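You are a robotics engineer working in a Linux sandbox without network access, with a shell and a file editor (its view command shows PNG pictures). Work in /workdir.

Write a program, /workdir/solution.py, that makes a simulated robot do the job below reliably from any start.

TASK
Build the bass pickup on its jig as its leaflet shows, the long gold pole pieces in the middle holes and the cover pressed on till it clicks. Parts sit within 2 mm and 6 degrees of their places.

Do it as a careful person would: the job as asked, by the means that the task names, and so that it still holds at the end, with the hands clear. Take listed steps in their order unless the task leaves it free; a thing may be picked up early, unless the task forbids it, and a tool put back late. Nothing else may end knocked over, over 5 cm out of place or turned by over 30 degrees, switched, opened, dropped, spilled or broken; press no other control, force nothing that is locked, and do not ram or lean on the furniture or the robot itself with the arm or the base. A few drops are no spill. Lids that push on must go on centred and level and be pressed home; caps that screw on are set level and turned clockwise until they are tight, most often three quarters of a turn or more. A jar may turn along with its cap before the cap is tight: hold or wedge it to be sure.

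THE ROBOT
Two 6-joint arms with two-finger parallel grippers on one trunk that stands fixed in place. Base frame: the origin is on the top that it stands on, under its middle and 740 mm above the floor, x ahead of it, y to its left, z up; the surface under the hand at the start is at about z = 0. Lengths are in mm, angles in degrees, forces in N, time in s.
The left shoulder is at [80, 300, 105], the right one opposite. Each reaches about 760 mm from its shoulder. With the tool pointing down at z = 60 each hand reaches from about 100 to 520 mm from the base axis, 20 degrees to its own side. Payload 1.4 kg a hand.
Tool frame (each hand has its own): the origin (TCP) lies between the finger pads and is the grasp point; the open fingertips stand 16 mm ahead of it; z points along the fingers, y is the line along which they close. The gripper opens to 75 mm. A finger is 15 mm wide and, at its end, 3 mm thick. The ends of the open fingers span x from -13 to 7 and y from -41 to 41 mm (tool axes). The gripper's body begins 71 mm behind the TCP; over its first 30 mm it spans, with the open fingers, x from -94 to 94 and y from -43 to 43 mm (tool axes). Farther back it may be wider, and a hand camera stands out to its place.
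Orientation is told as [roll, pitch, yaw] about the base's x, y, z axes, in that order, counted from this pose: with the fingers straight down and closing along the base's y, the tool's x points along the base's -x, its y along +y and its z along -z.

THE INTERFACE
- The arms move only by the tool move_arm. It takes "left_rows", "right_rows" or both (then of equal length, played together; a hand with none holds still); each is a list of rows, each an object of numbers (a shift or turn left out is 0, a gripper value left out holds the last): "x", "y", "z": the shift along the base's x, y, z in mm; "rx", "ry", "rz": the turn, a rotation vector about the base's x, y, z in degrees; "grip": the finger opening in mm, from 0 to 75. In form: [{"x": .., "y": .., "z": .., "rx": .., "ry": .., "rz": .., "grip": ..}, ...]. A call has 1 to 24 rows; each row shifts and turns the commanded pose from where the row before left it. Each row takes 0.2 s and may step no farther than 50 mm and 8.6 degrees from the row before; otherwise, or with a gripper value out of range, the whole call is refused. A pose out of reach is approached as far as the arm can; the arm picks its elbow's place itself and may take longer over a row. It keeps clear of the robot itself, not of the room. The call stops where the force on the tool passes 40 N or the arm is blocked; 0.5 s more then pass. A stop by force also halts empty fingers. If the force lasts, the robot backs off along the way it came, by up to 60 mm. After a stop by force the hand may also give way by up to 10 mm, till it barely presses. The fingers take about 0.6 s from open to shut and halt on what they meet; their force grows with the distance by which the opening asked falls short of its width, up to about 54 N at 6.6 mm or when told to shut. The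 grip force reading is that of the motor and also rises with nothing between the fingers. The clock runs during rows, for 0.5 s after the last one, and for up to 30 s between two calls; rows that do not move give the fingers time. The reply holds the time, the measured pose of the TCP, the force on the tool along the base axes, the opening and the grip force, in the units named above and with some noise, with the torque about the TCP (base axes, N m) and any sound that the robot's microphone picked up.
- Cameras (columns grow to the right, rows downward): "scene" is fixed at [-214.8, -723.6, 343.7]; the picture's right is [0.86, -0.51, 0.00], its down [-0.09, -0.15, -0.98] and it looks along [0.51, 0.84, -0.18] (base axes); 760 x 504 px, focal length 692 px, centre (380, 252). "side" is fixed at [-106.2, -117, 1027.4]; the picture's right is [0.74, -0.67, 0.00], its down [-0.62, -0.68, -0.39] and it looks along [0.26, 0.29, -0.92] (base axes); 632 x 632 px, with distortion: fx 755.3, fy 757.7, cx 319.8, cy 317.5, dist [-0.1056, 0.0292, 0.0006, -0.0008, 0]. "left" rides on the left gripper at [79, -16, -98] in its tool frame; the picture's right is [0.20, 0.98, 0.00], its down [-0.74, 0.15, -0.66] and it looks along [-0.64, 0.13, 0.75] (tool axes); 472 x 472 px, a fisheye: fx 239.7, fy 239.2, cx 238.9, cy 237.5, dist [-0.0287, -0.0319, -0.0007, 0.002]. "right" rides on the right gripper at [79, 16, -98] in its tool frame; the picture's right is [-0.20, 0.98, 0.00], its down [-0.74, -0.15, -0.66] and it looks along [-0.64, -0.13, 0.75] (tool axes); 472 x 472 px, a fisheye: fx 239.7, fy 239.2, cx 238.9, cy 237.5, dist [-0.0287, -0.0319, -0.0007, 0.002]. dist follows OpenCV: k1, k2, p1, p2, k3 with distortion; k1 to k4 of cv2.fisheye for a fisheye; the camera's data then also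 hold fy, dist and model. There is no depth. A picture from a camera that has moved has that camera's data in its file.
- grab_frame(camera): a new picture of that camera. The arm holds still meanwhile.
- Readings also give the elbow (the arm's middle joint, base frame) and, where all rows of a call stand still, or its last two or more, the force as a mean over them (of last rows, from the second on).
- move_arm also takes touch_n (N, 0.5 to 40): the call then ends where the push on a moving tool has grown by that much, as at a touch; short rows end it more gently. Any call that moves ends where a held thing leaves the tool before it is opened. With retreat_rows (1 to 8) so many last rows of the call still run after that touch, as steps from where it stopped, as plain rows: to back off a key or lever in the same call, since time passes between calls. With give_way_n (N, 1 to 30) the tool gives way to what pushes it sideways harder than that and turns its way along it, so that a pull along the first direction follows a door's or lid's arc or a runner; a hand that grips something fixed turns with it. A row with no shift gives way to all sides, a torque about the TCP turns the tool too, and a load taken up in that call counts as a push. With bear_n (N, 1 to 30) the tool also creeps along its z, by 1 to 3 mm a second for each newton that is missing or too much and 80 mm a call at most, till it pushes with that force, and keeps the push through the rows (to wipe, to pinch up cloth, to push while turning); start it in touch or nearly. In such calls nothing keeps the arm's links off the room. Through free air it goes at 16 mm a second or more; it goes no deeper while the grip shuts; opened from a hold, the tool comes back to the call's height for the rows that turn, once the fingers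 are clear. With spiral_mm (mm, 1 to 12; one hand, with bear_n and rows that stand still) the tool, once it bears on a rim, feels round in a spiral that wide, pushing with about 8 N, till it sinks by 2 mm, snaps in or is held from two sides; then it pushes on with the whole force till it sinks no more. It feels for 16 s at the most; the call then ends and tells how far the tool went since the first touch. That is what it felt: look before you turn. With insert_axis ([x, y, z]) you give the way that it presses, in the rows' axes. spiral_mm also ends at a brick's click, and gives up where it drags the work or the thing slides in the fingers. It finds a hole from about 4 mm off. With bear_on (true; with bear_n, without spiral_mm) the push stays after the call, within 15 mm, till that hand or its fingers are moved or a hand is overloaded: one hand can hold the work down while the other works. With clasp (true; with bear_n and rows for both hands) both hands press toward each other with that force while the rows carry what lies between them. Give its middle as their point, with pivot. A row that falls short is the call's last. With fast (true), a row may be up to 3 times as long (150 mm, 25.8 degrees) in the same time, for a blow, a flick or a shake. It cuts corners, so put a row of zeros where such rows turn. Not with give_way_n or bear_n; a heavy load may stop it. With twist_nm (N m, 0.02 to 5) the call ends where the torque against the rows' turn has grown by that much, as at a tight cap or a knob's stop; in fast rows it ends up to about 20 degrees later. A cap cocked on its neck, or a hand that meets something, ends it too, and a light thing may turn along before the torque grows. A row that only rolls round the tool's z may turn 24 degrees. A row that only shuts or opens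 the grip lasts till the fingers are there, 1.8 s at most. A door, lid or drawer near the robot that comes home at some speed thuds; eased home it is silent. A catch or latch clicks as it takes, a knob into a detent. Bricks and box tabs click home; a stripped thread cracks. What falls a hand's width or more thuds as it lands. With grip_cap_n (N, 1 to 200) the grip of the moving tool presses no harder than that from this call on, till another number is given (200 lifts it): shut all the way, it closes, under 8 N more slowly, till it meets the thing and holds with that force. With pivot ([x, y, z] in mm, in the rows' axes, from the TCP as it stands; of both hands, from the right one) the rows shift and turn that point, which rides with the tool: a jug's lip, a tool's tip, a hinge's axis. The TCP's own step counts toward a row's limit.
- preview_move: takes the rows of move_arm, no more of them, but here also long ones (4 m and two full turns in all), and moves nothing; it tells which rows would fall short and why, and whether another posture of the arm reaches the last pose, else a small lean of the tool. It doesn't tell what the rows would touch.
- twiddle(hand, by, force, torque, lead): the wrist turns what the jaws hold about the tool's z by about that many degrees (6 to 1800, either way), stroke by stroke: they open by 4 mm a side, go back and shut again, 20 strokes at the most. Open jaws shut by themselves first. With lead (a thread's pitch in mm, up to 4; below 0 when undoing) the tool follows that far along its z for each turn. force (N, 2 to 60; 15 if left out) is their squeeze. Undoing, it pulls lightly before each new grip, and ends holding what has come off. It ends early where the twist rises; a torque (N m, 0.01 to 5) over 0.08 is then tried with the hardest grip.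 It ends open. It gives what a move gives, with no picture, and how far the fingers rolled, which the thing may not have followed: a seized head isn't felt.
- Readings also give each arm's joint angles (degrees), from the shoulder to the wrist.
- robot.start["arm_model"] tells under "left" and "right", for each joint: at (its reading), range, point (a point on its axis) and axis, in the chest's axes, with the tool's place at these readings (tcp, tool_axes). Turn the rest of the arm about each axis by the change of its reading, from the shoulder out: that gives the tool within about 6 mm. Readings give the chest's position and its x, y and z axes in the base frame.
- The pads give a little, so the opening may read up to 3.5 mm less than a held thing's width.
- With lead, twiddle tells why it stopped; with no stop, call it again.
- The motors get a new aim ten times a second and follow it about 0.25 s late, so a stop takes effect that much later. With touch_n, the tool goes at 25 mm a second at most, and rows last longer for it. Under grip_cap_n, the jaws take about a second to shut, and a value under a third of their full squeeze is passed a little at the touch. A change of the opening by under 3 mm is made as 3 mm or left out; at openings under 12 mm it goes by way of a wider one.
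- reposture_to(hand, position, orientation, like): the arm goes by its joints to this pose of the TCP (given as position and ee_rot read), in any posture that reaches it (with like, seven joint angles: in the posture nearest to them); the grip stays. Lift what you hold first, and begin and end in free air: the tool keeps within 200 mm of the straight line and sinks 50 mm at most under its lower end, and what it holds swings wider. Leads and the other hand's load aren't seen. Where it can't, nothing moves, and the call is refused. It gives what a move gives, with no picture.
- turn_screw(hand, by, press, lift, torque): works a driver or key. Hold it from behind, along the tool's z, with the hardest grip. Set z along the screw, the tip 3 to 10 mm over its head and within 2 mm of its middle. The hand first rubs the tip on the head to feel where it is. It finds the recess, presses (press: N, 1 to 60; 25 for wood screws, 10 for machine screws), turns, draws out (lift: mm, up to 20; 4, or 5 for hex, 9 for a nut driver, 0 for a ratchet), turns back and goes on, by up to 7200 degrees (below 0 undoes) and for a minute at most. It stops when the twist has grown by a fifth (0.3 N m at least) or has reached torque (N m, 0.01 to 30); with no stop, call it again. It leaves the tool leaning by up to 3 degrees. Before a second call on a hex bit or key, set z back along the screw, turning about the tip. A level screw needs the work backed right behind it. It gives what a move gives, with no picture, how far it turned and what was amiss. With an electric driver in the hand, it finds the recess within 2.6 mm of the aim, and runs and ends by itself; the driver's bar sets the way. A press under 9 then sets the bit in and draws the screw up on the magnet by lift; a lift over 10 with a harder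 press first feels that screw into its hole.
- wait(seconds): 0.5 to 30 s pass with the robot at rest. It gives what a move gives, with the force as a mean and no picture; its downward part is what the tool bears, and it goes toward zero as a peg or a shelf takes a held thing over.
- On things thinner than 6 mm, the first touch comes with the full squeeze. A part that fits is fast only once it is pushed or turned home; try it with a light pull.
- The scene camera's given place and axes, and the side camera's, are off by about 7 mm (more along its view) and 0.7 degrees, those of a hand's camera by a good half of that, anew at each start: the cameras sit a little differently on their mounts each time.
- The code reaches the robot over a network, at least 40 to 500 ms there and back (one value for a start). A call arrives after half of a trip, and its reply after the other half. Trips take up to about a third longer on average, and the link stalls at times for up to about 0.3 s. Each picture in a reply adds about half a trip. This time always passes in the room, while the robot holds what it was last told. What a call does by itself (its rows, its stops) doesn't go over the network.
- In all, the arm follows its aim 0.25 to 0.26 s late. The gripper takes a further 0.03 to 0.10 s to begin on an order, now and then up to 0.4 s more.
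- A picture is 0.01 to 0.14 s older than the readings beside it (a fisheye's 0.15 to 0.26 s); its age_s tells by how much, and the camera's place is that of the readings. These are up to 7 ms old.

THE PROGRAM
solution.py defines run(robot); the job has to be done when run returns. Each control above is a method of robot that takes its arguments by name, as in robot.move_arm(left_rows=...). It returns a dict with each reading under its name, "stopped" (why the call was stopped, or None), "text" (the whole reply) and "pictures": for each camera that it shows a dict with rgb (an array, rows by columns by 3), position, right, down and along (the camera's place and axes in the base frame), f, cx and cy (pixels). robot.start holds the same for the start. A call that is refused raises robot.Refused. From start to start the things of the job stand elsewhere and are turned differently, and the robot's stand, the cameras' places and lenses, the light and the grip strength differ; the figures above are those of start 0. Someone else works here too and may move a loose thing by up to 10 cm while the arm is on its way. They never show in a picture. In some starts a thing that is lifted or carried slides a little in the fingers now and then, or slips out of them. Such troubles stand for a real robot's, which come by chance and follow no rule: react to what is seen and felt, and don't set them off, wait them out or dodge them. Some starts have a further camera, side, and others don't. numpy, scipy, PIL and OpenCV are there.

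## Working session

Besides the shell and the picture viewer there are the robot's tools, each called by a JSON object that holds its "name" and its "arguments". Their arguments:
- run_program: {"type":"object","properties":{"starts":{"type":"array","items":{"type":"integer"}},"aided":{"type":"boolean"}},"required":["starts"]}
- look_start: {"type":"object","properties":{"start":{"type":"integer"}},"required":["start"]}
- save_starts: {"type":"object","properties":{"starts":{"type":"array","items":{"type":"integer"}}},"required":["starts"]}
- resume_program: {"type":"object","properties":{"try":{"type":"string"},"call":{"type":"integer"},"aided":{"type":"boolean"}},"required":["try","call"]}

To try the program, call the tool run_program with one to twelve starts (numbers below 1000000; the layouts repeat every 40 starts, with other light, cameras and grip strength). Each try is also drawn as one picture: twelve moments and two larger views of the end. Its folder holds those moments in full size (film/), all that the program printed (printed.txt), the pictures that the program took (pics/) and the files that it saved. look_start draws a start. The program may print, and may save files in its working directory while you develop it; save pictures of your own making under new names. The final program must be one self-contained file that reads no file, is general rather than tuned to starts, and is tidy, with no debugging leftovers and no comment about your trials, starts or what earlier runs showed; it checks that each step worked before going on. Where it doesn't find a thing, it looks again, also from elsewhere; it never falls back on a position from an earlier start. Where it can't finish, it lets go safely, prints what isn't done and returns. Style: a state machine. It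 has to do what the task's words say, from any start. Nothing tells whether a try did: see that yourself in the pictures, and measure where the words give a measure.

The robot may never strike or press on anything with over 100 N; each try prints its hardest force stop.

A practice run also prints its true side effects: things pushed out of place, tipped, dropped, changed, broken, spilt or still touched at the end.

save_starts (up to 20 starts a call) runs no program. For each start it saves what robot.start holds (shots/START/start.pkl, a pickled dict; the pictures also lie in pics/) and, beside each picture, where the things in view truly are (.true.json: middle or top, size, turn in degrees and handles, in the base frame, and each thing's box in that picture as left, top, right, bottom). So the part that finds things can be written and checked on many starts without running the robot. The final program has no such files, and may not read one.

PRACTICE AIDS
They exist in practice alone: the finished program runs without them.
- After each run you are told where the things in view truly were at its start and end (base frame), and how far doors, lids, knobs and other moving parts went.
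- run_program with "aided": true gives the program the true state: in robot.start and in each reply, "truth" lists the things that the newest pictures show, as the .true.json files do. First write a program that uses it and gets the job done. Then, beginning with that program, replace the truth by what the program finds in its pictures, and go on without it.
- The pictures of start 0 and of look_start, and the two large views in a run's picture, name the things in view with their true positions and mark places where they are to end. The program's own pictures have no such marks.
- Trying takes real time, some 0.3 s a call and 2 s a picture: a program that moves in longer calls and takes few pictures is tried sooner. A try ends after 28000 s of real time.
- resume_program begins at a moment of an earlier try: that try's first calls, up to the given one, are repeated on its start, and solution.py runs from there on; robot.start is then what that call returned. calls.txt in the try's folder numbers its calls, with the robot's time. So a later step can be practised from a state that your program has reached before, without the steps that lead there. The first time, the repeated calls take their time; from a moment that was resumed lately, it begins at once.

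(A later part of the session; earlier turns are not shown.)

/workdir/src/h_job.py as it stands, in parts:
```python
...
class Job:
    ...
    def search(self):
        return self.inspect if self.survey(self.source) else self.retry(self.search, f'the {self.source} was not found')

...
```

```bash
cd /workdir && cat src/f_sight.py src/b_shapes.py
```

```text
# ----------------------------------------------------------------------------- perception

Memory = namedtuple('Memory', 'joints from_hand merit')


def lies_flat(pose):
    return abs(pose[2, 3]) < 7 and tilt_of(pose) < 4.5


def on_table(pose):
    return shift(z=-pose[2, 3]) @ levelled(pose)


def table_around(view, name, pose):
    """The share of bare table top around a thing."""
    length, width = KINDS[name].size
    ring = apply(levelled(pose), np.c_[rounded(length + 70, width + 70, width / 2 + 35), np.zeros(16)])
    return np.average(view.matches('table', ring), weights=view.shows(ring) + 1e-6)


def tones_at(view, points):
    return sample(view.tone, view.project(points)[None])[0]


def read_rack(view, rack):
    """The metal of each pole in the full rack; empty unless just four of them show a golden side."""
    skin = np.vstack([arc(0, 0, z, 4)[:, :3] for z in (14, 18, 22, 26)])
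    skins = [apply(rack, skin + (x, y, 0)) for x, y in RACK_SLOTS]
    golden = [(view.shows(points) & (tones_at(view, points)[:, 1] > 0.62)).any() for points in skins]
    return ['gold' if is_gold else 'silver' for is_gold in golden] if sum(golden) == 4 else []


def pole_rise(view, top):
    """How far a pole's top stands above the point `top`; None if the copper wall of the empty hole shows."""
    if tones_at(view, top + np.c_[grid((-2, 0, 2), (-2, 0, 2)), np.zeros(9)])[:, 0].min() < -0.75:
        return None
    rises = np.arange(-3, 10, 0.25)
    tones = tones_at(view, top + 3.2 * unit((top - view.eye) * (1, 1, 0)) + rises[:, None] * (0, 0, 1))
    return rises[np.argmax(norm(tones - tones[0], axis=1) > 0.08)]


class Sight:
    """Takes pictures, remembers where things were seen, and learns the arm's errors from them.

    A Kalman filter holds the offsets of the six joints and the jig's place (x, y, yaw). It is
    fed by things that lie flat on the table and by the jig, which is screwed down.
    """

    def __init__(self, robot, arm):
        self.robot, self.arm = robot, arm
        self.mount, self.view, self.seen, self.mistaken = None, None, {}, []
        self.perched = {'baseplate'}  # the things that may lie on others
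        self.state = np.zeros(9)
        self.doubt = np.diag(np.square([0.01, 0.7, 0.7, 3, 3, 3, 300, 300, 90]))

    def hand_at(self, joints):
        return forward(joints + self.state[:6])

    def joints_for(self, hand):
        return inverse(hand) - self.state[:6]

    @property
    def hand(self):
        return self.hand_at(self.arm.joints)

    def as_seen(self, name):
        return self.hand_at(self.seen[name].joints) @ self.seen[name].from_hand

    def where(self, name):
        if name == 'jig':
            return shift(*self.state[6:8]) @ turn('z', self.state[8])
        pose = self.as_seen(name)
        return on_table(pose) if lies_flat(pose) else pose

    def look(self):
        picture = self.robot.grab_frame(camera='left')['pictures']['left']
        if self.mount is None:
            axes = Rotation.from_matrix(np.array([picture['right'], picture['down'], picture['along']]).T)
            self.mount = inv(forward(self.arm.joints)) @ frame(picture['position'], axes.as_matrix())
        table_tone = self.view.table_tone if self.view else None
        self.view = View(picture, self.arm.joints, self.hand, self.mount, self.arm.opening, table_tone)
        return self.view

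    def calibrate_mount(self):
        """Finds where the camera truly sits on the hand, from the outline of the open fingers."""
        view = self.look()
        view.fingers = Shape()
        found = fit(view, OPEN_FINGERS, view.hand, (4, 3.5, 5, 0.3, 0.3, 0.3))
        if found.support > 0.75:
            self.mount = inv(found.pose) @ view.camera
        return found.support > 0.75

    def learn(self, view, found, is_jig):
        """Corrects the joint offsets, and the view with them, by a thing that stands on the table."""
        from_hand, rows = inv(view.hand) @ found.pose, [0, 1, 2, 3, 4, 5] if is_jig else [2, 3, 4]

        def mismatch(state):
            pose = forward(view.joints + state[:6]) @ from_hand
            ideal = shift(*state[6:8]) @ turn('z', state[8]) if is_jig else on_table(pose)
            return untwist(inv(nearest_half_turn(ideal, pose)) @ pose)[rows]

        self.doubt += np.diag(np.square([0.02, 0.08, 0.08, 0.15, 0.1, 0.1, 0, 0, 0]))
        noise = (4 * found.doubt + np.diag(np.square([1.5, 1.5, 0.7, 0.3, 0.3, 0.4])))[np.ix_(rows, rows)]
        error = mismatch(self.state)
        rates = np.array([mismatch(self.state + step) - error for step in 0.01 * np.eye(9)]).T / 0.01
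        surprise = inv(rates @ self.doubt @ rates.T + noise)
        if error @ surprise @ error < 40:
            gain = self.doubt @ rates.T @ surprise
            self.state -= gain @ error
            self.doubt -= gain @ rates @ self.doubt
        view.hand = self.hand_at(view.joints)

    def note(self, name, view, found):
        """Remembers a sighting and learns from it; gives its pose in the corrected view."""
        if name in self.seen:
            found = found._replace(pose=nearest_half_turn(found.pose, self.where(name)))
        elif name == 'jig':
            found = found._replace(pose=nearest_half_turn(found.pose, turn('z', -90)))
            self.state[6:] = *found.pose[:2, 3], yaw_of(found.pose)
        self.seen[name] = Memory(view.joints, inv(view.hand) @ found.pose, self.merit(view, found))
        if name == 'jig' or (lies_flat(found.pose) and self.seen[name].merit > 0.45):
            self.learn(view, found, name == 'jig')
        return self.as_seen(name)

    def expect(self, name, pose):
        """Remembers where a thing has fallen from the hand."""
        self.seen[name] = Memory(self.arm.joints, inv(self.hand) @ on_table(pose), 0)
        self.perched.add(name)

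    def forget(self, name):
        self.mistaken.append((name, self.where(name)[:2, 3]))
        del self.seen[name]

    @staticmethod
    def merit(view, found):
        return found.support - norm(found.pose[:3, 3] - view.eye) / 1000

    def detect(self, view, name, shape):
        """Searches a whole picture for a thing; the best sighting that could be it, or None."""
        lean, sightings = 1.5 + np.sqrt(self.doubt[3, 3] + self.doubt[4, 4]), []
        for guess in candidates(view, name):
            depth = norm(guess[:3, 3] - view.eye) ** 2 / view.eye[2] * np.radians(lean) / 2
            if name in self.seen:
                guess = nearest_half_turn(guess, self.where(name))
            if name in self.perched:
                starts = [guess @ shift(z=11.5) @ turn(axis, angle)
                          for axis, angle in (('x', 0), ('x', 20), ('x', -20), ('y', 14), ('y', -14))]
                sightings += [fit(view, shape, start, (5, 4, 2, 7, 6, 5), depth=depth + 15) for start in starts]
            else:
                sightings.append(fit(view, shape, guess, (5, 5, 2, lean, lean, 5), depth=depth))
        return max((s for s in sightings if self.plausible(view, name, s, lean)), key=lambda s: s.quality, default=None)

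    def plausible(self, view, name, found, lean):
        place, perched = found.pose[:3, 3], name in self.perched
        distance = norm(place - view.eye)
        height = place[2] - (np.clip(place[2], 0, 55) if perched else 0)
        if name != 'jig' and 'jig' in self.seen and norm(place[:2] - self.state[6:8]) < 45:
            return perched and found.quality > 0.7 and found.colour > 0.55 and distance < 250 and height < 5
        if self.merit(view, found) < 0.55 and any(name == n and norm(place[:2] - p) < 35 for n, p in self.mistaken):
            return False
        return (found.quality > 0.62 and found.colour > 0.55 and distance < 420
                and norm(place[:2] - ARM_BASE[:2]) < REACH and norm(place[:2]) > 75
                and table_around(view, name, found.pose) > 0.15
                and abs(height) < 4 + 1.5 * distance * np.radians(lean)
                and tilt_of(found.pose) < 3 * lean + (32 if perched else 4))

    def scan(self, view, shapes):
        """Looks for things in a picture and notes those that it shows better than before."""
        for name, shape in shapes.items():
            found = self.detect(view, name, shape)
            if found and name in self.seen:
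                elsewhere = norm((found.pose - self.where(name))[:2, 3]) > 45
                if self.merit(view, found) < self.seen[name].merit - (0 if elsewhere else 0.15):
                    continue
                if elsewhere:
                    del self.seen[name]
            if found:
                self.note(name, view, found)


# --------------------------------------------------------------------------------- shapes


class Shape:
    """What a rigid thing shows to a camera, and the room it takes.

    edges: points with their tangents; solids: convex bodies as planes; posts: round bodies
    (foot, top, radius), whose outline depends on the eye; spots: (colour, points on a face).
    """

    def __init__(self, edges=np.zeros((0, 6)), solids=(), posts=(), spots=()):
        self.edges, self.solids = edges, list(solids)
        self.posts, self.spots = list(posts), list(spots)

    def __add__(self, other):
        return Shape(np.vstack([self.edges, other.edges]), self.solids + other.solids,
                     self.posts + other.posts, self.spots + other.spots)

    def at(self, pose):
        return Shape(np.c_[apply(pose, self.edges[:, :3]), self.edges[:, 3:] @ pose[:3, :3].T],
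                     [planes @ inv(pose) for planes in self.solids],
                     [(apply(pose, a), apply(pose, b), r) for a, b, r in self.posts],
                     [(colour, apply(pose, points)) for colour, points in self.spots])

    def outline(self, eye):
        found = [self.edges]
        for foot, top, radius in self.posts:
            if norm(eye - foot) < norm(eye - top):
                foot, top = top, foot
            side = unit(np.cross(top - foot, eye - top))
            near = unit(np.cross(side, top - foot))
            found += [line(foot + s * radius * side, top + s * radius * side, 2, 0.5) for s in (-1, 1)]
            a = np.radians(np.linspace(-70, 70, 3 + int(1.5 * radius)))[:, None]
            spoke, tangent = np.cos(a) * near + np.sin(a) * side, np.cos(a) * side - np.sin(a) * near
            found += [np.c_[foot + radius * spoke, tangent], np.c_[top - radius * spoke, tangent]]
        return np.vstack(found)


def total(shapes):
    return sum(shapes, Shape())


def line(a, b, step=3.5, margin=1.5):
    a, b = np.array(a, float), np.array(b, float)
    length, tangent = norm(b - a), unit(b - a)
    along = np.linspace(margin, length - margin, max(2, round((length - 2 * margin) / step) + 1))
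    return np.c_[a + along[:, None] * tangent, np.tile(tangent, (len(along), 1))]


def arc(x, y, z, radius, start=0, sweep=360):
    count = max(1, round(sweep / 360 * (6 + 1.7 * radius)))
    a = np.radians(start + sweep * (np.arange(count) + 0.5) / count)
    c, s = np.cos(a), np.sin(a)
    return np.c_[x + radius * c, y + radius * s, z + 0 * a, -s, c, 0 * a]


def hull(points):
    return np.unique(ConvexHull(points).equations.round(4), axis=0)


def rounded(length, width, corner):
    """The corners of a polygon that follows a rectangle with round corners."""
    a = np.radians([q * 90 + k for q in range(4) for k in (0, 30, 60, 90)])
    centres = np.repeat([(1, 1), (-1, 1), (-1, -1), (1, -1)], 4, 0) * [length / 2 - corner, width / 2 - corner]
    return centres + corner * np.c_[np.cos(a), np.sin(a)]


def prism(polygon, bottom, top):
    return hull([(x, y, z) for x, y in polygon for z in (bottom, top)])


def slab(length, width, bottom, top, corner=0.0, shows_foot=True):
    x, y, edges = length / 2 - corner, width / 2 - corner, []
    for z in (bottom, top) if shows_foot else (top,):
        for s in (-1, 1):
            edges.append(line((-x, s * width / 2, z), (x, s * width / 2, z)))
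            if y > 2:
                edges.append(line((s * length / 2, -y, z), (s * length / 2, y, z)))
        if corner > 0:
            edges += [arc(sx * x, sy * y, z, corner, 90 * q, 90)
                      for q, (sx, sy) in enumerate([(1, 1), (-1, 1), (-1, -1), (1, -1)])]
    return Shape(np.vstack(edges), [prism(rounded(length, width, corner), bottom, top)])


def rings(centres, z, radius):
    return Shape(np.vstack([arc(x, y, z, radius) for x, y in centres]))


def post(x, y, bottom, top, radius):
    return Shape(solids=[prism(rounded(2 * radius, 2 * radius, radius) + (x, y), bottom, top)],
                 posts=[(np.array([x, y, bottom], float), np.array([x, y, top], float), radius)])


def paint(colour, xs, ys, z):
    return Shape(spots=[(colour, np.array([(x, y, z) for x in xs for y in ys], float))])


def grid(xs, ys):
    return list(itertools.product(xs, ys))


HOLES = (-28.5, -9.5, 9.5, 28.5)
ROW, PIN = 12.0, 39.5
PLATE_THICKNESS, COIL_HEIGHT, COVER_HEIGHT, JIG_HEIGHT = 2.7, 16.0, 19.0, 28.1
POLE_RADIUS, POLE_CHAMFER, POLE_LENGTH = 4.75, 0.9, {'silver': 20.0, 'gold': 22.0}
RACK_SLOTS, RACK_FLOOR = grid((-60, -20, 20, 60), (-21, 21)), 6.0


def plate_shape():
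    body = slab(100, 54.2, 0, PLATE_THICKNESS, 4.3, shows_foot=False)
    ears = slab(124, 15.9, 0, PLATE_THICKNESS, 6.2, shows_foot=False)
    body.edges = body.edges[np.abs(body.edges[:, 1]) > 10]
    ears.edges = ears.edges[np.abs(ears.edges[:, 0]) > 52]
    return (body + ears + rings(grid((-56, 56), [0]), PLATE_THICKNESS, 2.4)
            + total(post(x, y, PLATE_THICKNESS, 11.9, 1.8) for x, y in grid((-PIN, PIN), (-ROW, ROW)))
            + paint('brass', range(-45, 46, 15), (-22, 0, 22), PLATE_THICKNESS))


def coil_shape(colour):
    return (slab(92, 23, 0, COIL_HEIGHT, 11.5, shows_foot=colour == 'black') + rings(grid(HOLES, [0]), COIL_HEIGHT, 4.9)
            + rings(grid((-PIN, PIN), [0]), COIL_HEIGHT, 2.1)
            + paint(colour, (-36, -19, 0, 19, 36), (-6, 6), COIL_HEIGHT))


def pole_shape(metal):
    top = POLE_LENGTH[metal]
    return post(0, 0, POLE_CHAMFER, top - POLE_CHAMFER, POLE_RADIUS) + rings([(0, 0)], top - 0.3, 4.3)


def rack_shape(metals):
    """The rack with the poles that `metals` names for its slots."""
    return (slab(155, 75, 0, 12) + paint('wood', range(-70, 71, 20), (-32, 0, 32), 12)
            + total(pole_shape(metal).at(shift(x, y, RACK_FLOOR)) if metal else rings([(x, y)], 12, 5.2)
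                    for (x, y), metal in zip(RACK_SLOTS, metals)))


JIG = (slab(159.2, 89, 0.2, 13.3) + slab(127.5, 37.5, 13.3, JIG_HEIGHT) + rings(grid((-70, 70), (-35, 35)), 15.8, 2.75)
       + paint('brown', range(-48, 49, 16), (-12, 12), JIG_HEIGHT) + paint('wood', range(-60, 61, 20), (-39, 39), 13.3))
COVER = (slab(98, 52.3, 0, COVER_HEIGHT, 3.2) + rings(grid(HOLES, (-ROW, ROW)), COVER_HEIGHT, 5.5)
         + paint('blue', (-42, -19, 0, 19, 42), (-21, 0, 21), COVER_HEIGHT))

Kind = namedtuple('Kind', 'shape colour size corner face')
KINDS = {
    'jig': Kind(JIG, 'brown', (128, 38), 0, JIG_HEIGHT),
    'baseplate': Kind(plate_shape(), 'brass', (106, 54), 10, 14),
    'cream coil': Kind(coil_shape('cream'), 'cream', (92, 23), 11.5, COIL_HEIGHT),
    'black coil': Kind(coil_shape('black'), 'black', (92, 23), 11.5, COIL_HEIGHT),
    'rack': Kind(rack_shape(()), 'wood', (155, 75), 0, 12),
    'cover': Kind(COVER, 'blue', (98, 52), 3.5, COVER_HEIGHT),
}

FINGER_TIP = 16.0
FINGER_CORNERS = np.array([(7.5, 0, 16), (7.5, 3, 16), (-4, 0, 16), (-4, 3, 16), (6, 26, -49), (9, 4, -62),
                           (6, 26, -71), (-92, 4, -71), (-92, 8, -71)], float)
FINGER_OUTLINE = np.array([[(7.5, 1, 16), (7.5, 2, 16)], [(7.8, 3.25, 13), (7.5, 7.1, -8)],
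                           [(7.3, 9.8, -16), (6.3, 22.4, -44)], [(5.3, 0.05, 16), (-1.7, 0.05, 16)],
                           [(-8.7, -0.15, 11), (-43.7, 2.35, -24)]])
PALM = hull(list(itertools.product((-94, 16), (-66, 66), (-64, -130))))


def both_fingers(points, opening):
    return [(points + (0, opening / 2, 0)) * (1, side, 1) for side in (-1, 1)]


@lru_cache(64)
def hand_solids(opening):
    return Shape(solids=[hull(corners) for corners in both_fingers(FINGER_CORNERS, opening)] + [PALM])


OPEN_FINGERS = Shape(np.vstack([line(a, b, min(3, norm(b - a) / 3), 0)
                                for finger in both_fingers(FINGER_OUTLINE, 75) for a, b in finger]))


def hidden(points, eye, solids, margin=0.0):
    """Which points have a solid, grown by `margin`, between them and the eye."""
    result = np.zeros(len(points), bool)
    rays = points - eye
    last = 1 - 0.5 / norm(rays, axis=1)
    for planes in solids:
        rate = rays @ planes[:, :3].T + 1e-9
        cross = -(planes[:, :3] @ eye + planes[:, 3] - margin) / rate
        enter = np.where(rate < 0, cross, 0).max(1)
        result |= enter < np.minimum(np.where(rate > 0, cross, 1).min(1), last)
    return result


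def depth_in(points, solids):
    """How deep each point lies in the nearest solid; negative outside."""
    return np.max([-(points @ p[:, :3].T + p[:, 3]).max(1) for p in solids], axis=0)
```

```bash
cd /workdir && cat src/c_vision.py src/a_geometry.py src/d_kinematics.py
```

```text
# --------------------------------------------------------------------------------- vision

# A tone is (log green/red, log green/blue, log green); the ranges count from the green table top.
TONES = np.array([(-1, 0, 0), (1, 1, 1), (0, -1, 0)], np.float32)
COLOURS = {
    'cream': [((-0.37, -0.04), (-0.32, 0.20), (0.05, 9)), ((-0.37, -0.04), (-0.04, 0.20), (-0.6, 9))],
    'black': [((-0.42, -0.09), (-0.36, 0.02), (-9, 0.08))],
    'blue': [((-0.18, 9), (-9, -0.36), (-9, 9))],
    'wood': [((-0.60, -0.30), (0.08, 0.46), (-1.1, 9))],
    'brown': [((-0.95, -0.48), (-0.10, 0.32), (-1.4, 0.3))],
    'brass': [((-0.70, -0.08), (0.42, 9), (-1.2, 9))],
    'table': [((-0.09, 0.09), (-0.11, 0.11), (-9, 9))],
}
BRIGHT = ('wood', 'brass', 'cream')
DIRECTIONS = 8


class Sighting(namedtuple('Sighting', 'pose support colour seen doubt')):
    """A fitted pose; the shares of its edges found, of its colour matched and of it in view; its covariance."""

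    @property
    def quality(self):
        return self.support * min(1, self.colour + 0.3) * min(1, self.seen + 0.5)


class View:
    """One fisheye picture, with the pose of the hand and of the camera in the room."""

    def __init__(self, picture, joints, hand, mount, opening, table_tone):
        self.image = picture['rgb'].astype(np.float32)
        self.focal = np.array([picture['f'], picture['fy']])
        self.centre = np.array([picture['cx'], picture['cy']])
        self.lens = picture['dist']
        self.joints, self.hand, self.mount = joints, hand, mount
        self.fingers = hand_solids(round(opening, 1))
        soft = cv2.GaussianBlur(self.image, (0, 0), 0.8)
        tone, self.burnt = np.log(soft + 6) @ TONES, soft > 247
        is_green = (tone > (-0.15, 0.05, np.log(40))).all(2) & (np.abs(tone[..., 0] + tone[..., 1] - 0.37) < 0.15)
        green = tone[is_green & ~self.burnt.any(2)]
        enough = table_tone is None or len(green) > 8000
        self.table_tone = np.median(green, axis=0) if enough else table_tone
        self.tone = tone - self.table_tone
        self.cache = {}

    @property
    def camera(self):
        return self.hand @ self.mount

    @property
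    def eye(self):
        return self.camera[:3, 3]

    def project(self, points):
        p = apply(inv(self.camera), points)
        radius = np.hypot(p[..., 0], p[..., 1]) + 1e-9
        angle = np.minimum(np.arctan2(radius, p[..., 2]), 1.4)
        bent = angle * np.polyval([*self.lens[::-1], 1], angle ** 2)
        return p[..., :2] * (bent / radius)[..., None] * self.focal + self.centre

    def shows(self, points, blockers=(), margin=1.5):
        """Which points lie in the picture, clear of the fingers and of the blocking solids."""
        pixels = self.project(points)
        inside = ((norm(pixels - self.centre, axis=1) < 240) & (pixels.min(1) > 3)
                  & (pixels.max(1) < len(self.image) - 4))
        solids = self.fingers.at(self.hand).solids + list(blockers)
        return inside & ~hidden(points, self.eye, solids, margin)

    def likeness(self, colour):
        """How well each pixel fits a colour, from 0 to 1; a burnt-out channel may truly be brighter."""
        if colour not in self.cache:
            lost = 0.35 * self.burnt * (colour in BRIGHT)
            least, most = (self.tone + lost @ bound(TONES, 0) for bound in (np.minimum, np.maximum))
            inside = [(np.minimum(most - low, high - least) / (0.08, 0.1, 0.25)).min(2)
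                      for low, high in np.transpose(COLOURS[colour], (0, 2, 1))]
            self.cache[colour] = np.clip(np.max(inside, axis=0) + 0.5, 0, 1).astype(np.float32)
        return self.cache[colour]

    def matches(self, colour, points):
        return sample(self.likeness(colour), self.project(points)[None])[0]

    def edge_maps(self, blur):
        """How much of an edge lies at each pixel, for each direction of its normal."""
        if blur not in self.cache:
            if blur == 0:
                soft = np.sqrt(cv2.GaussianBlur(self.image, (0, 0), 1) + 10)
                gx, gy = (cv2.Sobel(soft, -1, *order, scale=1 / 8) for order in ((1, 0), (0, 1)))
                xx, xy, yy = (gx * gx).sum(2), (gx * gy).sum(2), (gy * gy).sum(2)
                scale = 1 / (xx + yy + 0.04)
                doubled = np.arange(DIRECTIONS) * 2 * np.pi / DIRECTIONS
                maps = [np.maximum(float(np.cos(a)) * (xx - yy) + float(np.sin(a)) * 2 * xy, 0) * scale
                        for a in doubled]
            else:
                maps = [cv2.GaussianBlur(m, (0, 0), blur) for m in self.edge_maps(0)]
            self.cache[blur] = np.array(maps)
        return self.cache[blur]

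    @cached_property
    def light(self):
        """The picture in linear light, where blur doesn't shift an edge."""
        return cv2.GaussianBlur(self.image ** 2, (0, 0), 0.6)

    def nearest_edges(self, pixels, normals, reach):
        """How far along its normal each pixel has a clear edge, and whether it has one."""
        steps = np.arange(-reach - 1, reach + 1.01, 0.5)
        across = normals[:, ::-1] * (-1, 1)
        profile = sum(sample(self.light, (pixels + side * across)[:, None] + steps[:, None] * normals[:, None],
                             cv2.INTER_CUBIC) for side in (-0.8, 0, 0.8)) / 3
        level = np.sqrt(np.abs(profile.mean(1, keepdims=True)) + 100)
        slope = norm((profile[:, 2:] - profile[:, :-2]) / (2 * level), axis=2)
        peak = (slope[:, 1:-1] >= slope[:, 2:]) & (slope[:, 1:-1] >= slope[:, :-2])
        merit = peak * np.sqrt(slope[:, 1:-1]) * np.exp(-0.7 * (steps[2:-2] / reach) ** 2)
        best, rows = merit.argmax(1) + 1, np.arange(len(pixels))
        before, top, after = (slope[rows, best + k] for k in (-1, 0, 1))
        offset = steps[best + 1] + 0.25 * (before - after) / np.minimum(before - 2 * top + after, -1e-6)
        clear = (merit.max(1) > 0) & (top > 1.5 + 0.026 * level.mean((1, 2)))
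        return np.where(clear, offset, 0), clear


def sample(image, pixels, how=cv2.INTER_LINEAR):
    pixels = np.asarray(pixels, np.float32)
    return cv2.remap(image, pixels[..., 0], pixels[..., 1], how)


def visible_parts(view, shape, pose, blockers):
    """The edges and spots of a shape that the camera sees, and their share of what faces it."""
    eye = apply(inv(pose), view.eye)
    edges = shape.outline(eye)
    edges = edges[~hidden(edges[:, :3], eye, shape.solids, -0.15)]
    shown = view.shows(apply(pose, edges[:, :3]), blockers)
    spots = [(colour, points[view.shows(apply(pose, points), blockers) & ~hidden(points, eye, shape.solids, -0.15)])
             for colour, points in shape.spots]
    return edges[shown], [s for s in spots if len(s[1])], shown.mean()


def image_edges(view, pose, edges):
    pixels = view.project(apply(pose, edges[:, :3]))
    tangents = unit(view.project(apply(pose, edges[:, :3] + 0.2 * edges[:, 3:])) - pixels)
    return pixels, tangents[:, ::-1] * (-1, 1)


def image_motion(view, pose, points):
    """The points' pixels, and how they move with each of the pose's six freedoms."""
    pixels = view.project(apply(pose, points))
    moved = [view.project(apply(pose @ twist(step), points)) for step in 0.01 * np.eye(6)]
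    return pixels, (np.stack(moved, axis=-1) - pixels[..., None]) / 0.01


def lock_on(view, shape, guess, scatter, blockers):
    """A coarse search around a guess: tries many poses and narrows in on the best."""
    chance, pose, prior, last = np.random.default_rng(0), guess, inv(scatter), len(view.image) - 1
    for _ in range(9):
        edges, spots, _ = visible_parts(view, shape, pose, blockers)
        if len(edges) < 12:
            break
        edges = edges[::1 + len(edges) // 150]
        normals = image_edges(view, pose, edges)[1]
        bins = np.rint(np.arctan2(normals[:, 1], normals[:, 0]) / np.pi * DIRECTIONS).astype(int) % DIRECTIONS
        pixels, motion = image_motion(view, pose, np.vstack([edges[:, :3]] + [s[1] for s in spots]))
        tries = chance.multivariate_normal(np.zeros(6), scatter, 900, method='cholesky')
        moves = (tries @ motion.reshape(-1, 6).T).reshape(len(tries), -1, 2)
        wander = moves.std(0).mean()
        if wander < 0.8:
            break
        u, v = np.clip(np.rint(pixels + moves), 0, last).astype(int).transpose(2, 0, 1)
        maps = view.edge_maps(3 if wander > 6 else 1.5 if wander > 2.5 else 0)
        merit = maps[bins, v[:, :len(edges)], u[:, :len(edges)]].mean(1)
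        first = len(edges)
        for colour, points in spots:
            own = slice(first, first + len(points))
            merit += 0.25 * view.likeness(colour)[v[:, own], u[:, own]].sum(1) / (u.shape[1] - len(edges))
            first += len(points)
        strayed = untwist(inv(guess) @ pose) + tries
        merit -= 0.003 * (strayed @ prior * strayed).sum(1)
        best = tries[np.argsort(-merit)[:25]]
        pose, scatter = pose @ twist(best.mean(0)), 0.9 * np.cov(best.T) + 0.1 * scatter
    return pose


def fit(view, shape, guess, spread, blockers=(), depth=0.0):
    """Fits a shape's edges to the picture.

    `spread` tells how unsure the guess is in its six freedoms, `depth` how much more along the sight line.
    """
    along = np.r_[depth * unit(apply(inv(guess), view.eye)), 0, 0, 0]
    scatter = np.diag(np.square(spread)) + np.outer(along, along)
    pose, prior = lock_on(view, shape, guess, scatter, blockers), inv(scatter)
    for reach in (3, 2.5, 2, 1.5):
        edges, spots, seen = visible_parts(view, shape, pose, blockers)
        if len(edges) < 12:
            return Sighting(guess, 0, 0, 0, scatter)
        pixels, normals = image_edges(view, pose, edges)
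        offsets, clear = view.nearest_edges(pixels, normals, reach)
        gaps = pixels[None] - pixels[:, None]
        beside = np.abs((gaps * normals[:, None]).sum(2))
        crowded = ((beside > 0.8) & (beside < 3) & (norm(gaps, axis=2) < 4.5)
                   & (np.abs(normals @ normals.T) > 0.96)).any(1)
        trust = np.where(crowded, 0.2, 1.0)
        rates = (image_motion(view, pose, edges[:, :3])[1] * normals[..., None]).sum(1)
        strayed, step = untwist(inv(guess) @ pose), np.zeros(6)
        for _ in range(5):
            weights = trust * clear / (1 + ((offsets - rates @ step) / (reach / 4)) ** 2)
            doubt = inv(rates.T @ (rates * weights[:, None]) + prior)
            step = doubt @ (rates.T @ (weights * offsets) - prior @ strayed)
        pose = pose @ twist(step)
    support = np.average(clear & (np.abs(offsets - rates @ step) < 0.7), weights=trust)
    matches = [view.matches(colour, apply(pose, points)) for colour, points in spots]
    return Sighting(pose, support, np.concatenate(matches).mean() if matches else 1.0, seen, doubt)


MAP_STEP, MAP_TURNS = 2.5, range(0, 180, 9)


@lru_cache(None)
def templates(name):
    """A thing's top face from above at each turn: plus inside, minus in a band around it."""
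    kind, result = KINDS[name], []
    half = int((np.hypot(*kind.size) / 2 + 9) / MAP_STEP)
    for yaw in MAP_TURNS:
        masks = []
        for grow in (-2, 4, 16):
            polygon = rounded(kind.size[0] + grow, kind.size[1] + grow, max(0, kind.corner + grow / 2))
            polygon = polygon @ turn('z', yaw)[:2, :2].T / MAP_STEP + half - 0.5 / 16
            mask = np.zeros((2 * half + 1, 2 * half + 1), np.float32)
            masks.append(cv2.fillConvexPoly(mask, np.rint(polygon * 16).astype(np.int32), 1, shift=4))
        band = masks[2] - masks[1]
        result.append(masks[0] / masks[0].sum() - band / band.sum())
    return result


def candidates(view, name, count=3):
    """Level poses at which the colour of a thing forms its outline on the table."""
    kind, axis = KINDS[name], np.arange(-380, 380, MAP_STEP)
    middle = view.eye[:2] + 120 * view.camera[:2, 2]
    x, y = np.meshgrid(axis + middle[0], axis + middle[1])
    points = np.dstack([x, y, np.full_like(x, kind.face)])
    coarse = points[::2, ::2]
    shown = view.shows(coarse.reshape(-1, 3)).reshape(coarse.shape[:2]).repeat(2, 0).repeat(2, 1)
    shown &= norm(points[..., :2] - view.eye[:2], axis=2) < 2.4 * view.eye[2]
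    contrast = view.likeness(kind.colour) - 0.5 * view.likeness('table')
    evidence = np.where(shown, sample(contrast, view.project(points)), 0.2)
    scores = np.array([cv2.filter2D(evidence.astype(np.float32), -1, t) for t in templates(name)])
    best, found = scores.max(0), []
    while len(found) < count and best.max() > 0.45:
        at = np.unravel_index(best.argmax(), best.shape)
        found.append(shift(x[at], y[at]) @ turn('z', MAP_TURNS[scores[:, at[0], at[1]].argmax()]))
        best[np.hypot(x - x[at], y - y[at]) < 35] = 0
    return found


"""Builds the bass pickup on its jig with the left arm and its hand camera.

Order of the leaflet: baseplate, cream coil (far side), black coil (near side), four short
silver poles (outer holes), four long gold poles (middle holes), cover pressed till it clicks.

The arm's readings are too coarse for these fits, so every fine move is steered by a picture
that shows both the part and its goal. Lengths are in mm, angles in degrees, poses are 4 x 4.
"""
import itertools
import re
from collections import namedtuple
from functools import cached_property, lru_cache

import cv2
import numpy as np
from numpy.linalg import inv, norm
from scipy.spatial import ConvexHull
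from scipy.spatial.transform import Rotation

# ------------------------------------------------------------------------------- geometry


def frame(position=(0, 0, 0), rotation=np.eye(3)):
    pose = np.eye(4)
    pose[:3, :3], pose[:3, 3] = rotation, position
    return pose


def shift(x=0, y=0, z=0):
    return frame((x, y, z))


def turn(axis, degrees):
    i, j = {'x': (1, 2), 'y': (2, 0), 'z': (0, 1)}[axis]
    c, s = np.cos(np.radians(degrees)), np.sin(np.radians(degrees))
    pose = np.eye(4)
    pose[i, i], pose[i, j], pose[j, i], pose[j, j] = c, -s, s, c
    return pose


def twist(v):
    """The pose for a shift v[:3] and a rotation vector v[3:]."""
    return frame(v[:3], cv2.Rodrigues(np.radians(np.array(v[3:], float)))[0])


def untwist(pose):
    return np.r_[pose[:3, 3], Rotation.from_matrix(pose[:3, :3]).as_rotvec(degrees=True)]


def apply(pose, points):
    return np.asarray(points, float) @ pose[:3, :3].T + pose[:3, 3]


def unit(v):
    return v / (norm(v, axis=-1, keepdims=True) + 1e-12)


def tilt_of(pose):
    return np.degrees(np.arccos(np.clip(pose[2, 2], -1, 1)))


def yaw_of(pose):
    return np.degrees(np.arctan2(pose[1, 0], pose[0, 0]))


def levelled(pose):
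    return shift(*pose[:3, 3]) @ turn('z', yaw_of(pose))


def nearest_half_turn(pose, like):
    """Of the two equal poses of a symmetric thing, the one that is turned as `like` is."""
    return pose if pose[:3, 0] @ like[:3, 0] >= 0 else pose @ turn('z', 180)


# ----------------------------------------------------------------------------- kinematics

ARM_BASE = np.array([60.0, 300.0, 105.0])
UPPER_ARM, FOREARM, WRIST_LINK, TOOL = 264.0, (-60.0, 0, 245.0), 74.0, (44.0, 0, 166.3)
LOWEST = np.array([-148, -88, 2, -88, 2, -118.0])
HIGHEST = np.array([173, 118, 175, 88, 178, 118.0])
REACH = 580.0
TOOL_DOWN = turn('y', 180)


def forward(q):
    return (shift(*ARM_BASE) @ turn('z', -q[0]) @ shift(20) @ turn('y', q[1]) @ shift(z=UPPER_ARM)
            @ turn('y', q[2]) @ shift(*FOREARM) @ turn('y', q[3]) @ shift(z=WRIST_LINK)
            @ turn('x', 90 - q[4]) @ turn('z', -q[5]) @ shift(*TOOL))


def polar(q):
    """The joints with the forearm's reach and height and the tool's pitch in place of joints 2 to 4."""
    reach, _, height = apply(turn('y', q[1]) @ shift(z=UPPER_ARM) @ turn('y', q[2]), FOREARM)
    return np.array([q[0], reach, height, q[1] + q[2] + q[3], q[4], q[5]])


def bend(reach, height):
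    """Shoulder and elbow angles that bring the forearm's end to a place in the arm's plane."""
    length = norm(FOREARM)
    elbow = np.arccos(np.clip((reach ** 2 + height ** 2 - UPPER_ARM ** 2 - length ** 2)
                              / (2 * UPPER_ARM * length), -1, 1))
    shoulder = np.arctan2(reach, height) - np.arctan2(length * np.sin(elbow), UPPER_ARM + length * np.cos(elbow))
    return np.degrees([shoulder, elbow + np.arctan2(-FOREARM[0], FOREARM[2])])


def inverse(pose):
    wrist = apply(pose, np.negative(TOOL)) - ARM_BASE
    heading = np.degrees(np.arctan2(wrist[1], wrist[0]))
    heading -= 360 * (heading > 167)
    pitch, roll, spin = Rotation.from_matrix((turn('z', -heading) @ pose)[:3, :3]).as_euler('YXZ', degrees=True)
    pitch %= 360
    shoulder, elbow = bend(np.hypot(*wrist[:2]) - 20 - WRIST_LINK * np.sin(np.radians(pitch)),
                           wrist[2] - WRIST_LINK * np.cos(np.radians(pitch)))
    return np.array([-heading, shoulder, elbow, pitch - shoulder - elbow, 90 - roll, -spin])


def joint_room(q):
    """Degrees left to the nearest joint limit, counting a nearly straight elbow as one."""
    return min((q - LOWEST).min(), (HIGHEST - q).min(), q[2] - 20)
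```

```bash
cd /workdir && cat dev/debug.py dev/h_drop.py dev/edit.py lg.sh; ls runs | tail -12; grep -h "" runs/023_start15/calls.txt | head -5
```

```text
# ---- development hooks
import pickle, sys, time, traceback
np.set_printoptions(precision=2, suppress=True, linewidth=200, floatmode='fixed', sign=' ')
LOG, CALLS, OUT = [], [0], open('log.txt', 'w')
def dbg(*a): print(*a, file=OUT); OUT.flush()
def _show(T): return np.r_[T[:3, 3], Rotation.from_matrix(T[:3, :3]).as_euler('xyz', degrees=True)]
class Spy:
    def __init__(s, r): s.r = r; s.start = r.start; s.Refused = r.Refused; s.t = 0
    def __getattr__(s, n):
        def call(**k):
            o = getattr(s.r, n)(**k); CALLS[0] += 1; s.t = o.get('time_s', s.t)
            if n not in ('grab_frame', 'preview_move'):
                extra = [l for l in o['text'].split('\n') if not l.startswith(('left_', 'right_', 'chest', 'time_s', 'left joints', 'right joints', 'left_joint', 'right_joint'))]
                dbg('   #%d t%.0f %s n%d %s' % (CALLS[0], s.t, n[:4], len(k.get('left_rows', ())), {a: b for a, b in k.items() if 'rows' not in a or a == 'retreat_rows'} or ''), o['left_position'], 'F', o['left_force'], 'g', o['left_grip_width'], o['left_gripper_force'], o['stopped'] or '', ' | '.join(extra)[:300])
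                if 'truth' in o: LOG.append(('truth', CALLS[0], o['truth']))
            elif n == 'preview_move': pass
            elif 'truth' in o: LOG.append(('truth', CALLS[0], o['truth']))
            return o
        return call
_look = Sight.look
def look(self):
    v = _look(self); v.number = CALLS[0]
    LOG.append(('view', v.number, v.joints, v.hand, v.mount, self.arm.opening, v.table_tone)); return v
Sight.look = look
_fit, DEPTH = fit, [0]
def fit(view, shape, guess, spread, blockers=(), depth=0.0):
    r = _fit(view, shape, guess, spread, blockers, depth); who = sys._getframe(1).f_code.co_name
    if who != 'detect':
        LOG.append(('fit', view.number, who, view.hand, view.mount, shape.__dict__, guess, spread, list(blockers), depth, tuple(r)))
        dbg('     fit@%d %s d' % (view.number, who), untwist(inv(guess) @ r.pose), 'sup %.2f col %.2f seen %.2f' % tuple(r[1:4]))
    return r
_detect = Sight.detect
def detect(self, view, name, *a, **k):
    r = _detect(self, view, name, *a, **k)
    if r: dbg('     detect@%d %s' % (view.number, name), _show(r.pose), 'sup %.2f col %.2f seen %.2f d%d' % (*r[1:4], norm(r.pose[:3, 3] - view.eye)))
    return r
Sight.detect = detect
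_arrive = Arm.arrive
def arrive(self, joints, *a, **k):
    try: _arrive(self, joints, *a, **k)
    finally: dbg('     arrive q', joints.round(), 'miss', self.joints - joints)
Arm.arrive = arrive
_choose = Job.choose_plan
def choose_plan(self, source):
    n = CALLS[0]; r = _choose(self, source); dbg('    >plan after', CALLS[0] - n, r and ('cost %.1f' % self.plan.cost, self.plan.awkward, apply(self.plan.grasp, TIP_MIDDLE).round(), _show(self.plan.grasp @ TOOL_DOWN)[3:].round())); return r
Job.choose_plan = choose_plan
def _tracer(frame_, event, arg):
    if frame_.f_code.co_filename != run.__code__.co_filename or not frame_.f_code.co_qualname.startswith('Job.') or '<' in frame_.f_code.co_qualname: return None
    last = {}
    def local(f, ev, a):
        for k in ('error', 'best', 'level', 'verdict'):
            v = f.f_locals.get(k)
            if v is not None and last.get(k) is not v and (k != 'best' or ev == 'return'):
                last[k] = v; dbg('    >%s %s' % (f.f_code.co_name.replace('is_engaged','insert'), k), np.ravel(v) if k != 'best' else (round(float(v[0]), 1), _show(v[1])))
        return local
    return local
def _state(name):
    f = getattr(Job, name)
    def g(self):
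        dbg('STATE', name, len(self.built), 'off', self.sight.state[:6]); return f(self)
    g.__name__ = name; setattr(Job, name, g)
import inspect as _inspect
_src = _inspect.getsource(Job) if False else None
_retry = Job.retry
def retry(self, state, trouble):
    dbg('RETRY', len(self.built), trouble); RET.append('%d:%s' % (len(self.built), trouble[-22:])); return _retry(self, state, trouble)
Job.retry = retry; RET = []
for _n in STATE_NAMES: _state(_n)
def run(robot):
    spy = Spy(robot); job = Job(spy); t0 = time.time()
    if 'hook' in globals(): hook(job, spy)
    sys.settrace(_tracer)
    try: job.run()
    except Exception: dbg(traceback.format_exc()); print(traceback.format_exc()[-400:])
    finally:
        sys.settrace(None); pickle.dump(LOG, open('log.pkl', 'wb')); print('built', len(job.built), 'calls', CALLS[0], 'sim %.0f real %.0f' % (spy.t, time.time() - t0), 'click', job.arm.clicks, RET[:8])
def hook(job, spy):
    del STEPS[3:11]
    rng = np.random.default_rng(int(abs(sum(spy.start['left_position'])) * 10))
    when = {k: int(rng.integers(2, 5)) for k in range(4)}; dropped = set(); count = [0]
    _send, _align = Arm.send, Job.align
    inside = [False]
    def align(self):
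        inside[0] = True; count[0] = 0
        try: return _align(self)
        finally: inside[0] = False
    align.__name__ = 'align'; Job.align = align
    def send(self, rows):
        r = _send(self, rows); k = len(job.built)
        if inside[0] and k not in dropped and job.held is not None:
            count[0] += 1
            if count[0] >= when[k]:
                dropped.add(k); dbg('DROP', k, count[0], _show(job.sight.hand @ job.held)); print('drop', k, _show(job.sight.hand @ job.held)[:3].round(), end=' ')
                _send(self, [{'grip': 75.0}, {'x': 0}]); _send(self, [{'grip': 0.0}] if (job.sight.hand @ job.held)[2, 3] > 75 else [{'x': 0}])
                self.command, self.arrivals = self.joints, 0
                raise Blocked('emulated slip')
        return r
    Arm.send = send
def sub(p,*pairs):
    s=open(p).read()
    for a,b in pairs:
        if isinstance(a,tuple):
            i=s.index(a[0]); j=s.index(a[1],i) if a[1] else len(s); s=s[:i]+b+s[j:]
        else:
            assert s.count(a)==1,(p,a,s.count(a)); s=s.replace(a,b)
    open(p,'w').write(s)
#!/bin/bash
# lg.sh run from to [pattern] : compact log between call numbers
awk -v a=$2 -v b=$3 '/^   #/{n=substr($1,2)+0} /@[0-9]+/{match($0,/@[0-9]+/); n=substr($0,RSTART+1,RLENGTH-1)+0} n>=a&&n<=b' runs/*$1/log.txt | sed -E 's/ off \[.*//; s/ +/ /g; s/\[ /[/g; s/ lag \[.*//; s/\.00//g' | grep -E "${4:-.}" | cut -c1-170
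037_start418
037_start429
037_start437
037_start454
038_start211
038_start212
038_start213
038_start214
038_start215
038_start216
038_start217
038_start219
1 1.0 s move_arm
2 1.1 s grab_frame
3 1.5 s grab_frame
4 7.6 s move_arm
5 7.7 s grab_frame
```

```bash
cd /workdir && python - <<'E'
import glob,re,collections
res=collections.defaultdict(list)
for f in sorted(glob.glob('runs/0[23]*/log.txt')):
    state=None;k=None
    for l in open(f):
        if l.startswith('STATE'): _,state,k=l.split()[:3]; k=int(k)
        m=re.search(r'#(\d+) .* g ([-\d.]+) ([-\d.]+) (.{0,60})',l)
        if m and state in('align','insert','relocate','seek'):
            g,fo=float(m[2]),float(m[3])
            w=[54,23,23,*[9.5]*8,52][k] if k<12 else 0
            if abs(g-w+1.3)<4: res[state].append((fo,f.split('/')[1],int(m[1]),k,g,m[4]))
import numpy as np
for s,v in res.items():
    a=np.array([x[0] for x in v]); print(s,len(a),np.percentile(a,[0,0.1,1,50,100]))
    for x in v:
        if x[0]<35: print('  ',x)
E
```

```text
align 3676 [ 0.   0.1 49.9 56.3 61. ]
   (0.6, '023_start15', 263, 8, 9.2, ' ')
   (0.2, '038_start212', 47, 0, 54.8, 'stopped in row 6 (left hand): the force on the tool passed i')
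   (0.0, '038_start212', 66, 0, 55.1, 'stopped in row 6 (left hand): the force on the tool passed i')
   (0.1, '038_start212', 102, 0, 54.4, 'stopped in row 6 (left hand): the force on the tool passed i')
   (0.1, '038_start212', 105, 0, 54.4, ' stops so far: 4, the hardest at 43 N')
   (0.0, '038_start212', 142, 0, 54.8, 'stopped in row 6 (left hand): the force on the tool passed i')
   (0.0, '038_start212', 144, 0, 54.8, ' stops so far: 6, the hardest at 43 N')
   (0.3, '038_start212', 166, 0, 54.8, 'stopped in row 6 (left hand): the force on the tool passed i')
   (1.2, '038_start219', 69, 0, 54.7, 'stopped in row 6 (left hand): the force on the tool passed i')
insert 785 [49.5    49.5784 49.984  56.3    60.6   ]
relocate 41 [51.8   51.808 51.88  57.2   60.5  ]
seek 8 [53.2    53.2007 53.207  55.45   60.1   ]
```

```bash
cd /workdir && grep -n "RETRY\|DROP\|STATE" runs/038_start212/log.txt | sed -E 's/ off \[.*//' | head -70
```

```text
1:STATE make_room 0
3:STATE calibrate 0
6:STATE study_jig 0
26:STATE search 0
27:STATE inspect 0
32:STATE approach 0
43:STATE take 0
48:STATE align 0
53:DROP 0 2 [250.31 106.17  44.55  -0.18  -0.39 -90.80]
57:RETRY 0 the arm was stopped (emulated slip)
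58:STATE recover 0
61:STATE check 0
66:RETRY 0 the baseplate was not seen on its seat
67:STATE search 0
68:STATE inspect 0
75:STATE approach 0
86:STATE take 0
91:STATE align 0
93:RETRY 0 the arm was stopped (stopped in row 6 (left hand): the force on the tool passed its limit at 42 N (the readings are from after the stop); the commanded pose is now the measured one)
94:STATE recover 0
96:STATE set_down 0
102:STATE inspect 0
109:STATE approach 0
120:STATE take 0
125:STATE align 0
127:RETRY 0 the arm was stopped (stopped in row 6 (left hand): the force on the tool passed its limit at 41 N (the readings are from after the stop); the commanded pose is now the measured one)
128:STATE recover 0
130:STATE align 0
133:RETRY 0 the baseplate was not seen in the fingers
134:STATE recover 0
135:STATE align 0
138:RETRY 0 the baseplate was not seen in the fingers
139:STATE recover 0
140:STATE set_down 0
146:STATE inspect 0
153:STATE approach 0
164:STATE take 0
169:STATE align 0
171:RETRY 0 the arm was stopped (stopped in row 6 (left hand): the force on the tool passed its limit at 43 N (the readings are from after the stop); the commanded pose is now the measured one)
172:STATE recover 0
175:STATE search 0
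176:STATE inspect 0
182:STATE approach 0
193:STATE take 0
198:STATE align 0
200:RETRY 0 the arm was stopped (stopped in row 6 (left hand): the force on the tool passed its limit at 40 N (the readings are from after the stop); the commanded pose is now the measured one)
201:STATE recover 0
203:STATE align 0
210:RETRY 0 the baseplate did not get over its seat
211:STATE recover 0
213:STATE set_down 0
221:STATE inspect 0
228:STATE approach 0
239:STATE take 0
244:STATE align 0
246:RETRY 0 the arm was stopped (stopped in row 6 (left hand): the force on the tool passed its limit at 41 N (the readings are from after the stop); the commanded pose is now the measured one)
247:STATE recover 0
250:STATE search 0
251:STATE inspect 0
257:STATE approach 0
268:STATE take 0
273:STATE align 0
275:RETRY 0 the arm was stopped (stopped in row 6 (left hand): the force on the tool passed its limit at 40 N (the readings are from after the stop); the commanded pose is now the measured one)
276:STATE recover 0
278:STATE align 0
282:RETRY 0 the baseplate was not seen in the fingers
283:STATE recover 0
284:STATE set_down 0
293:STATE inspect 0
300:STATE approach 0
```

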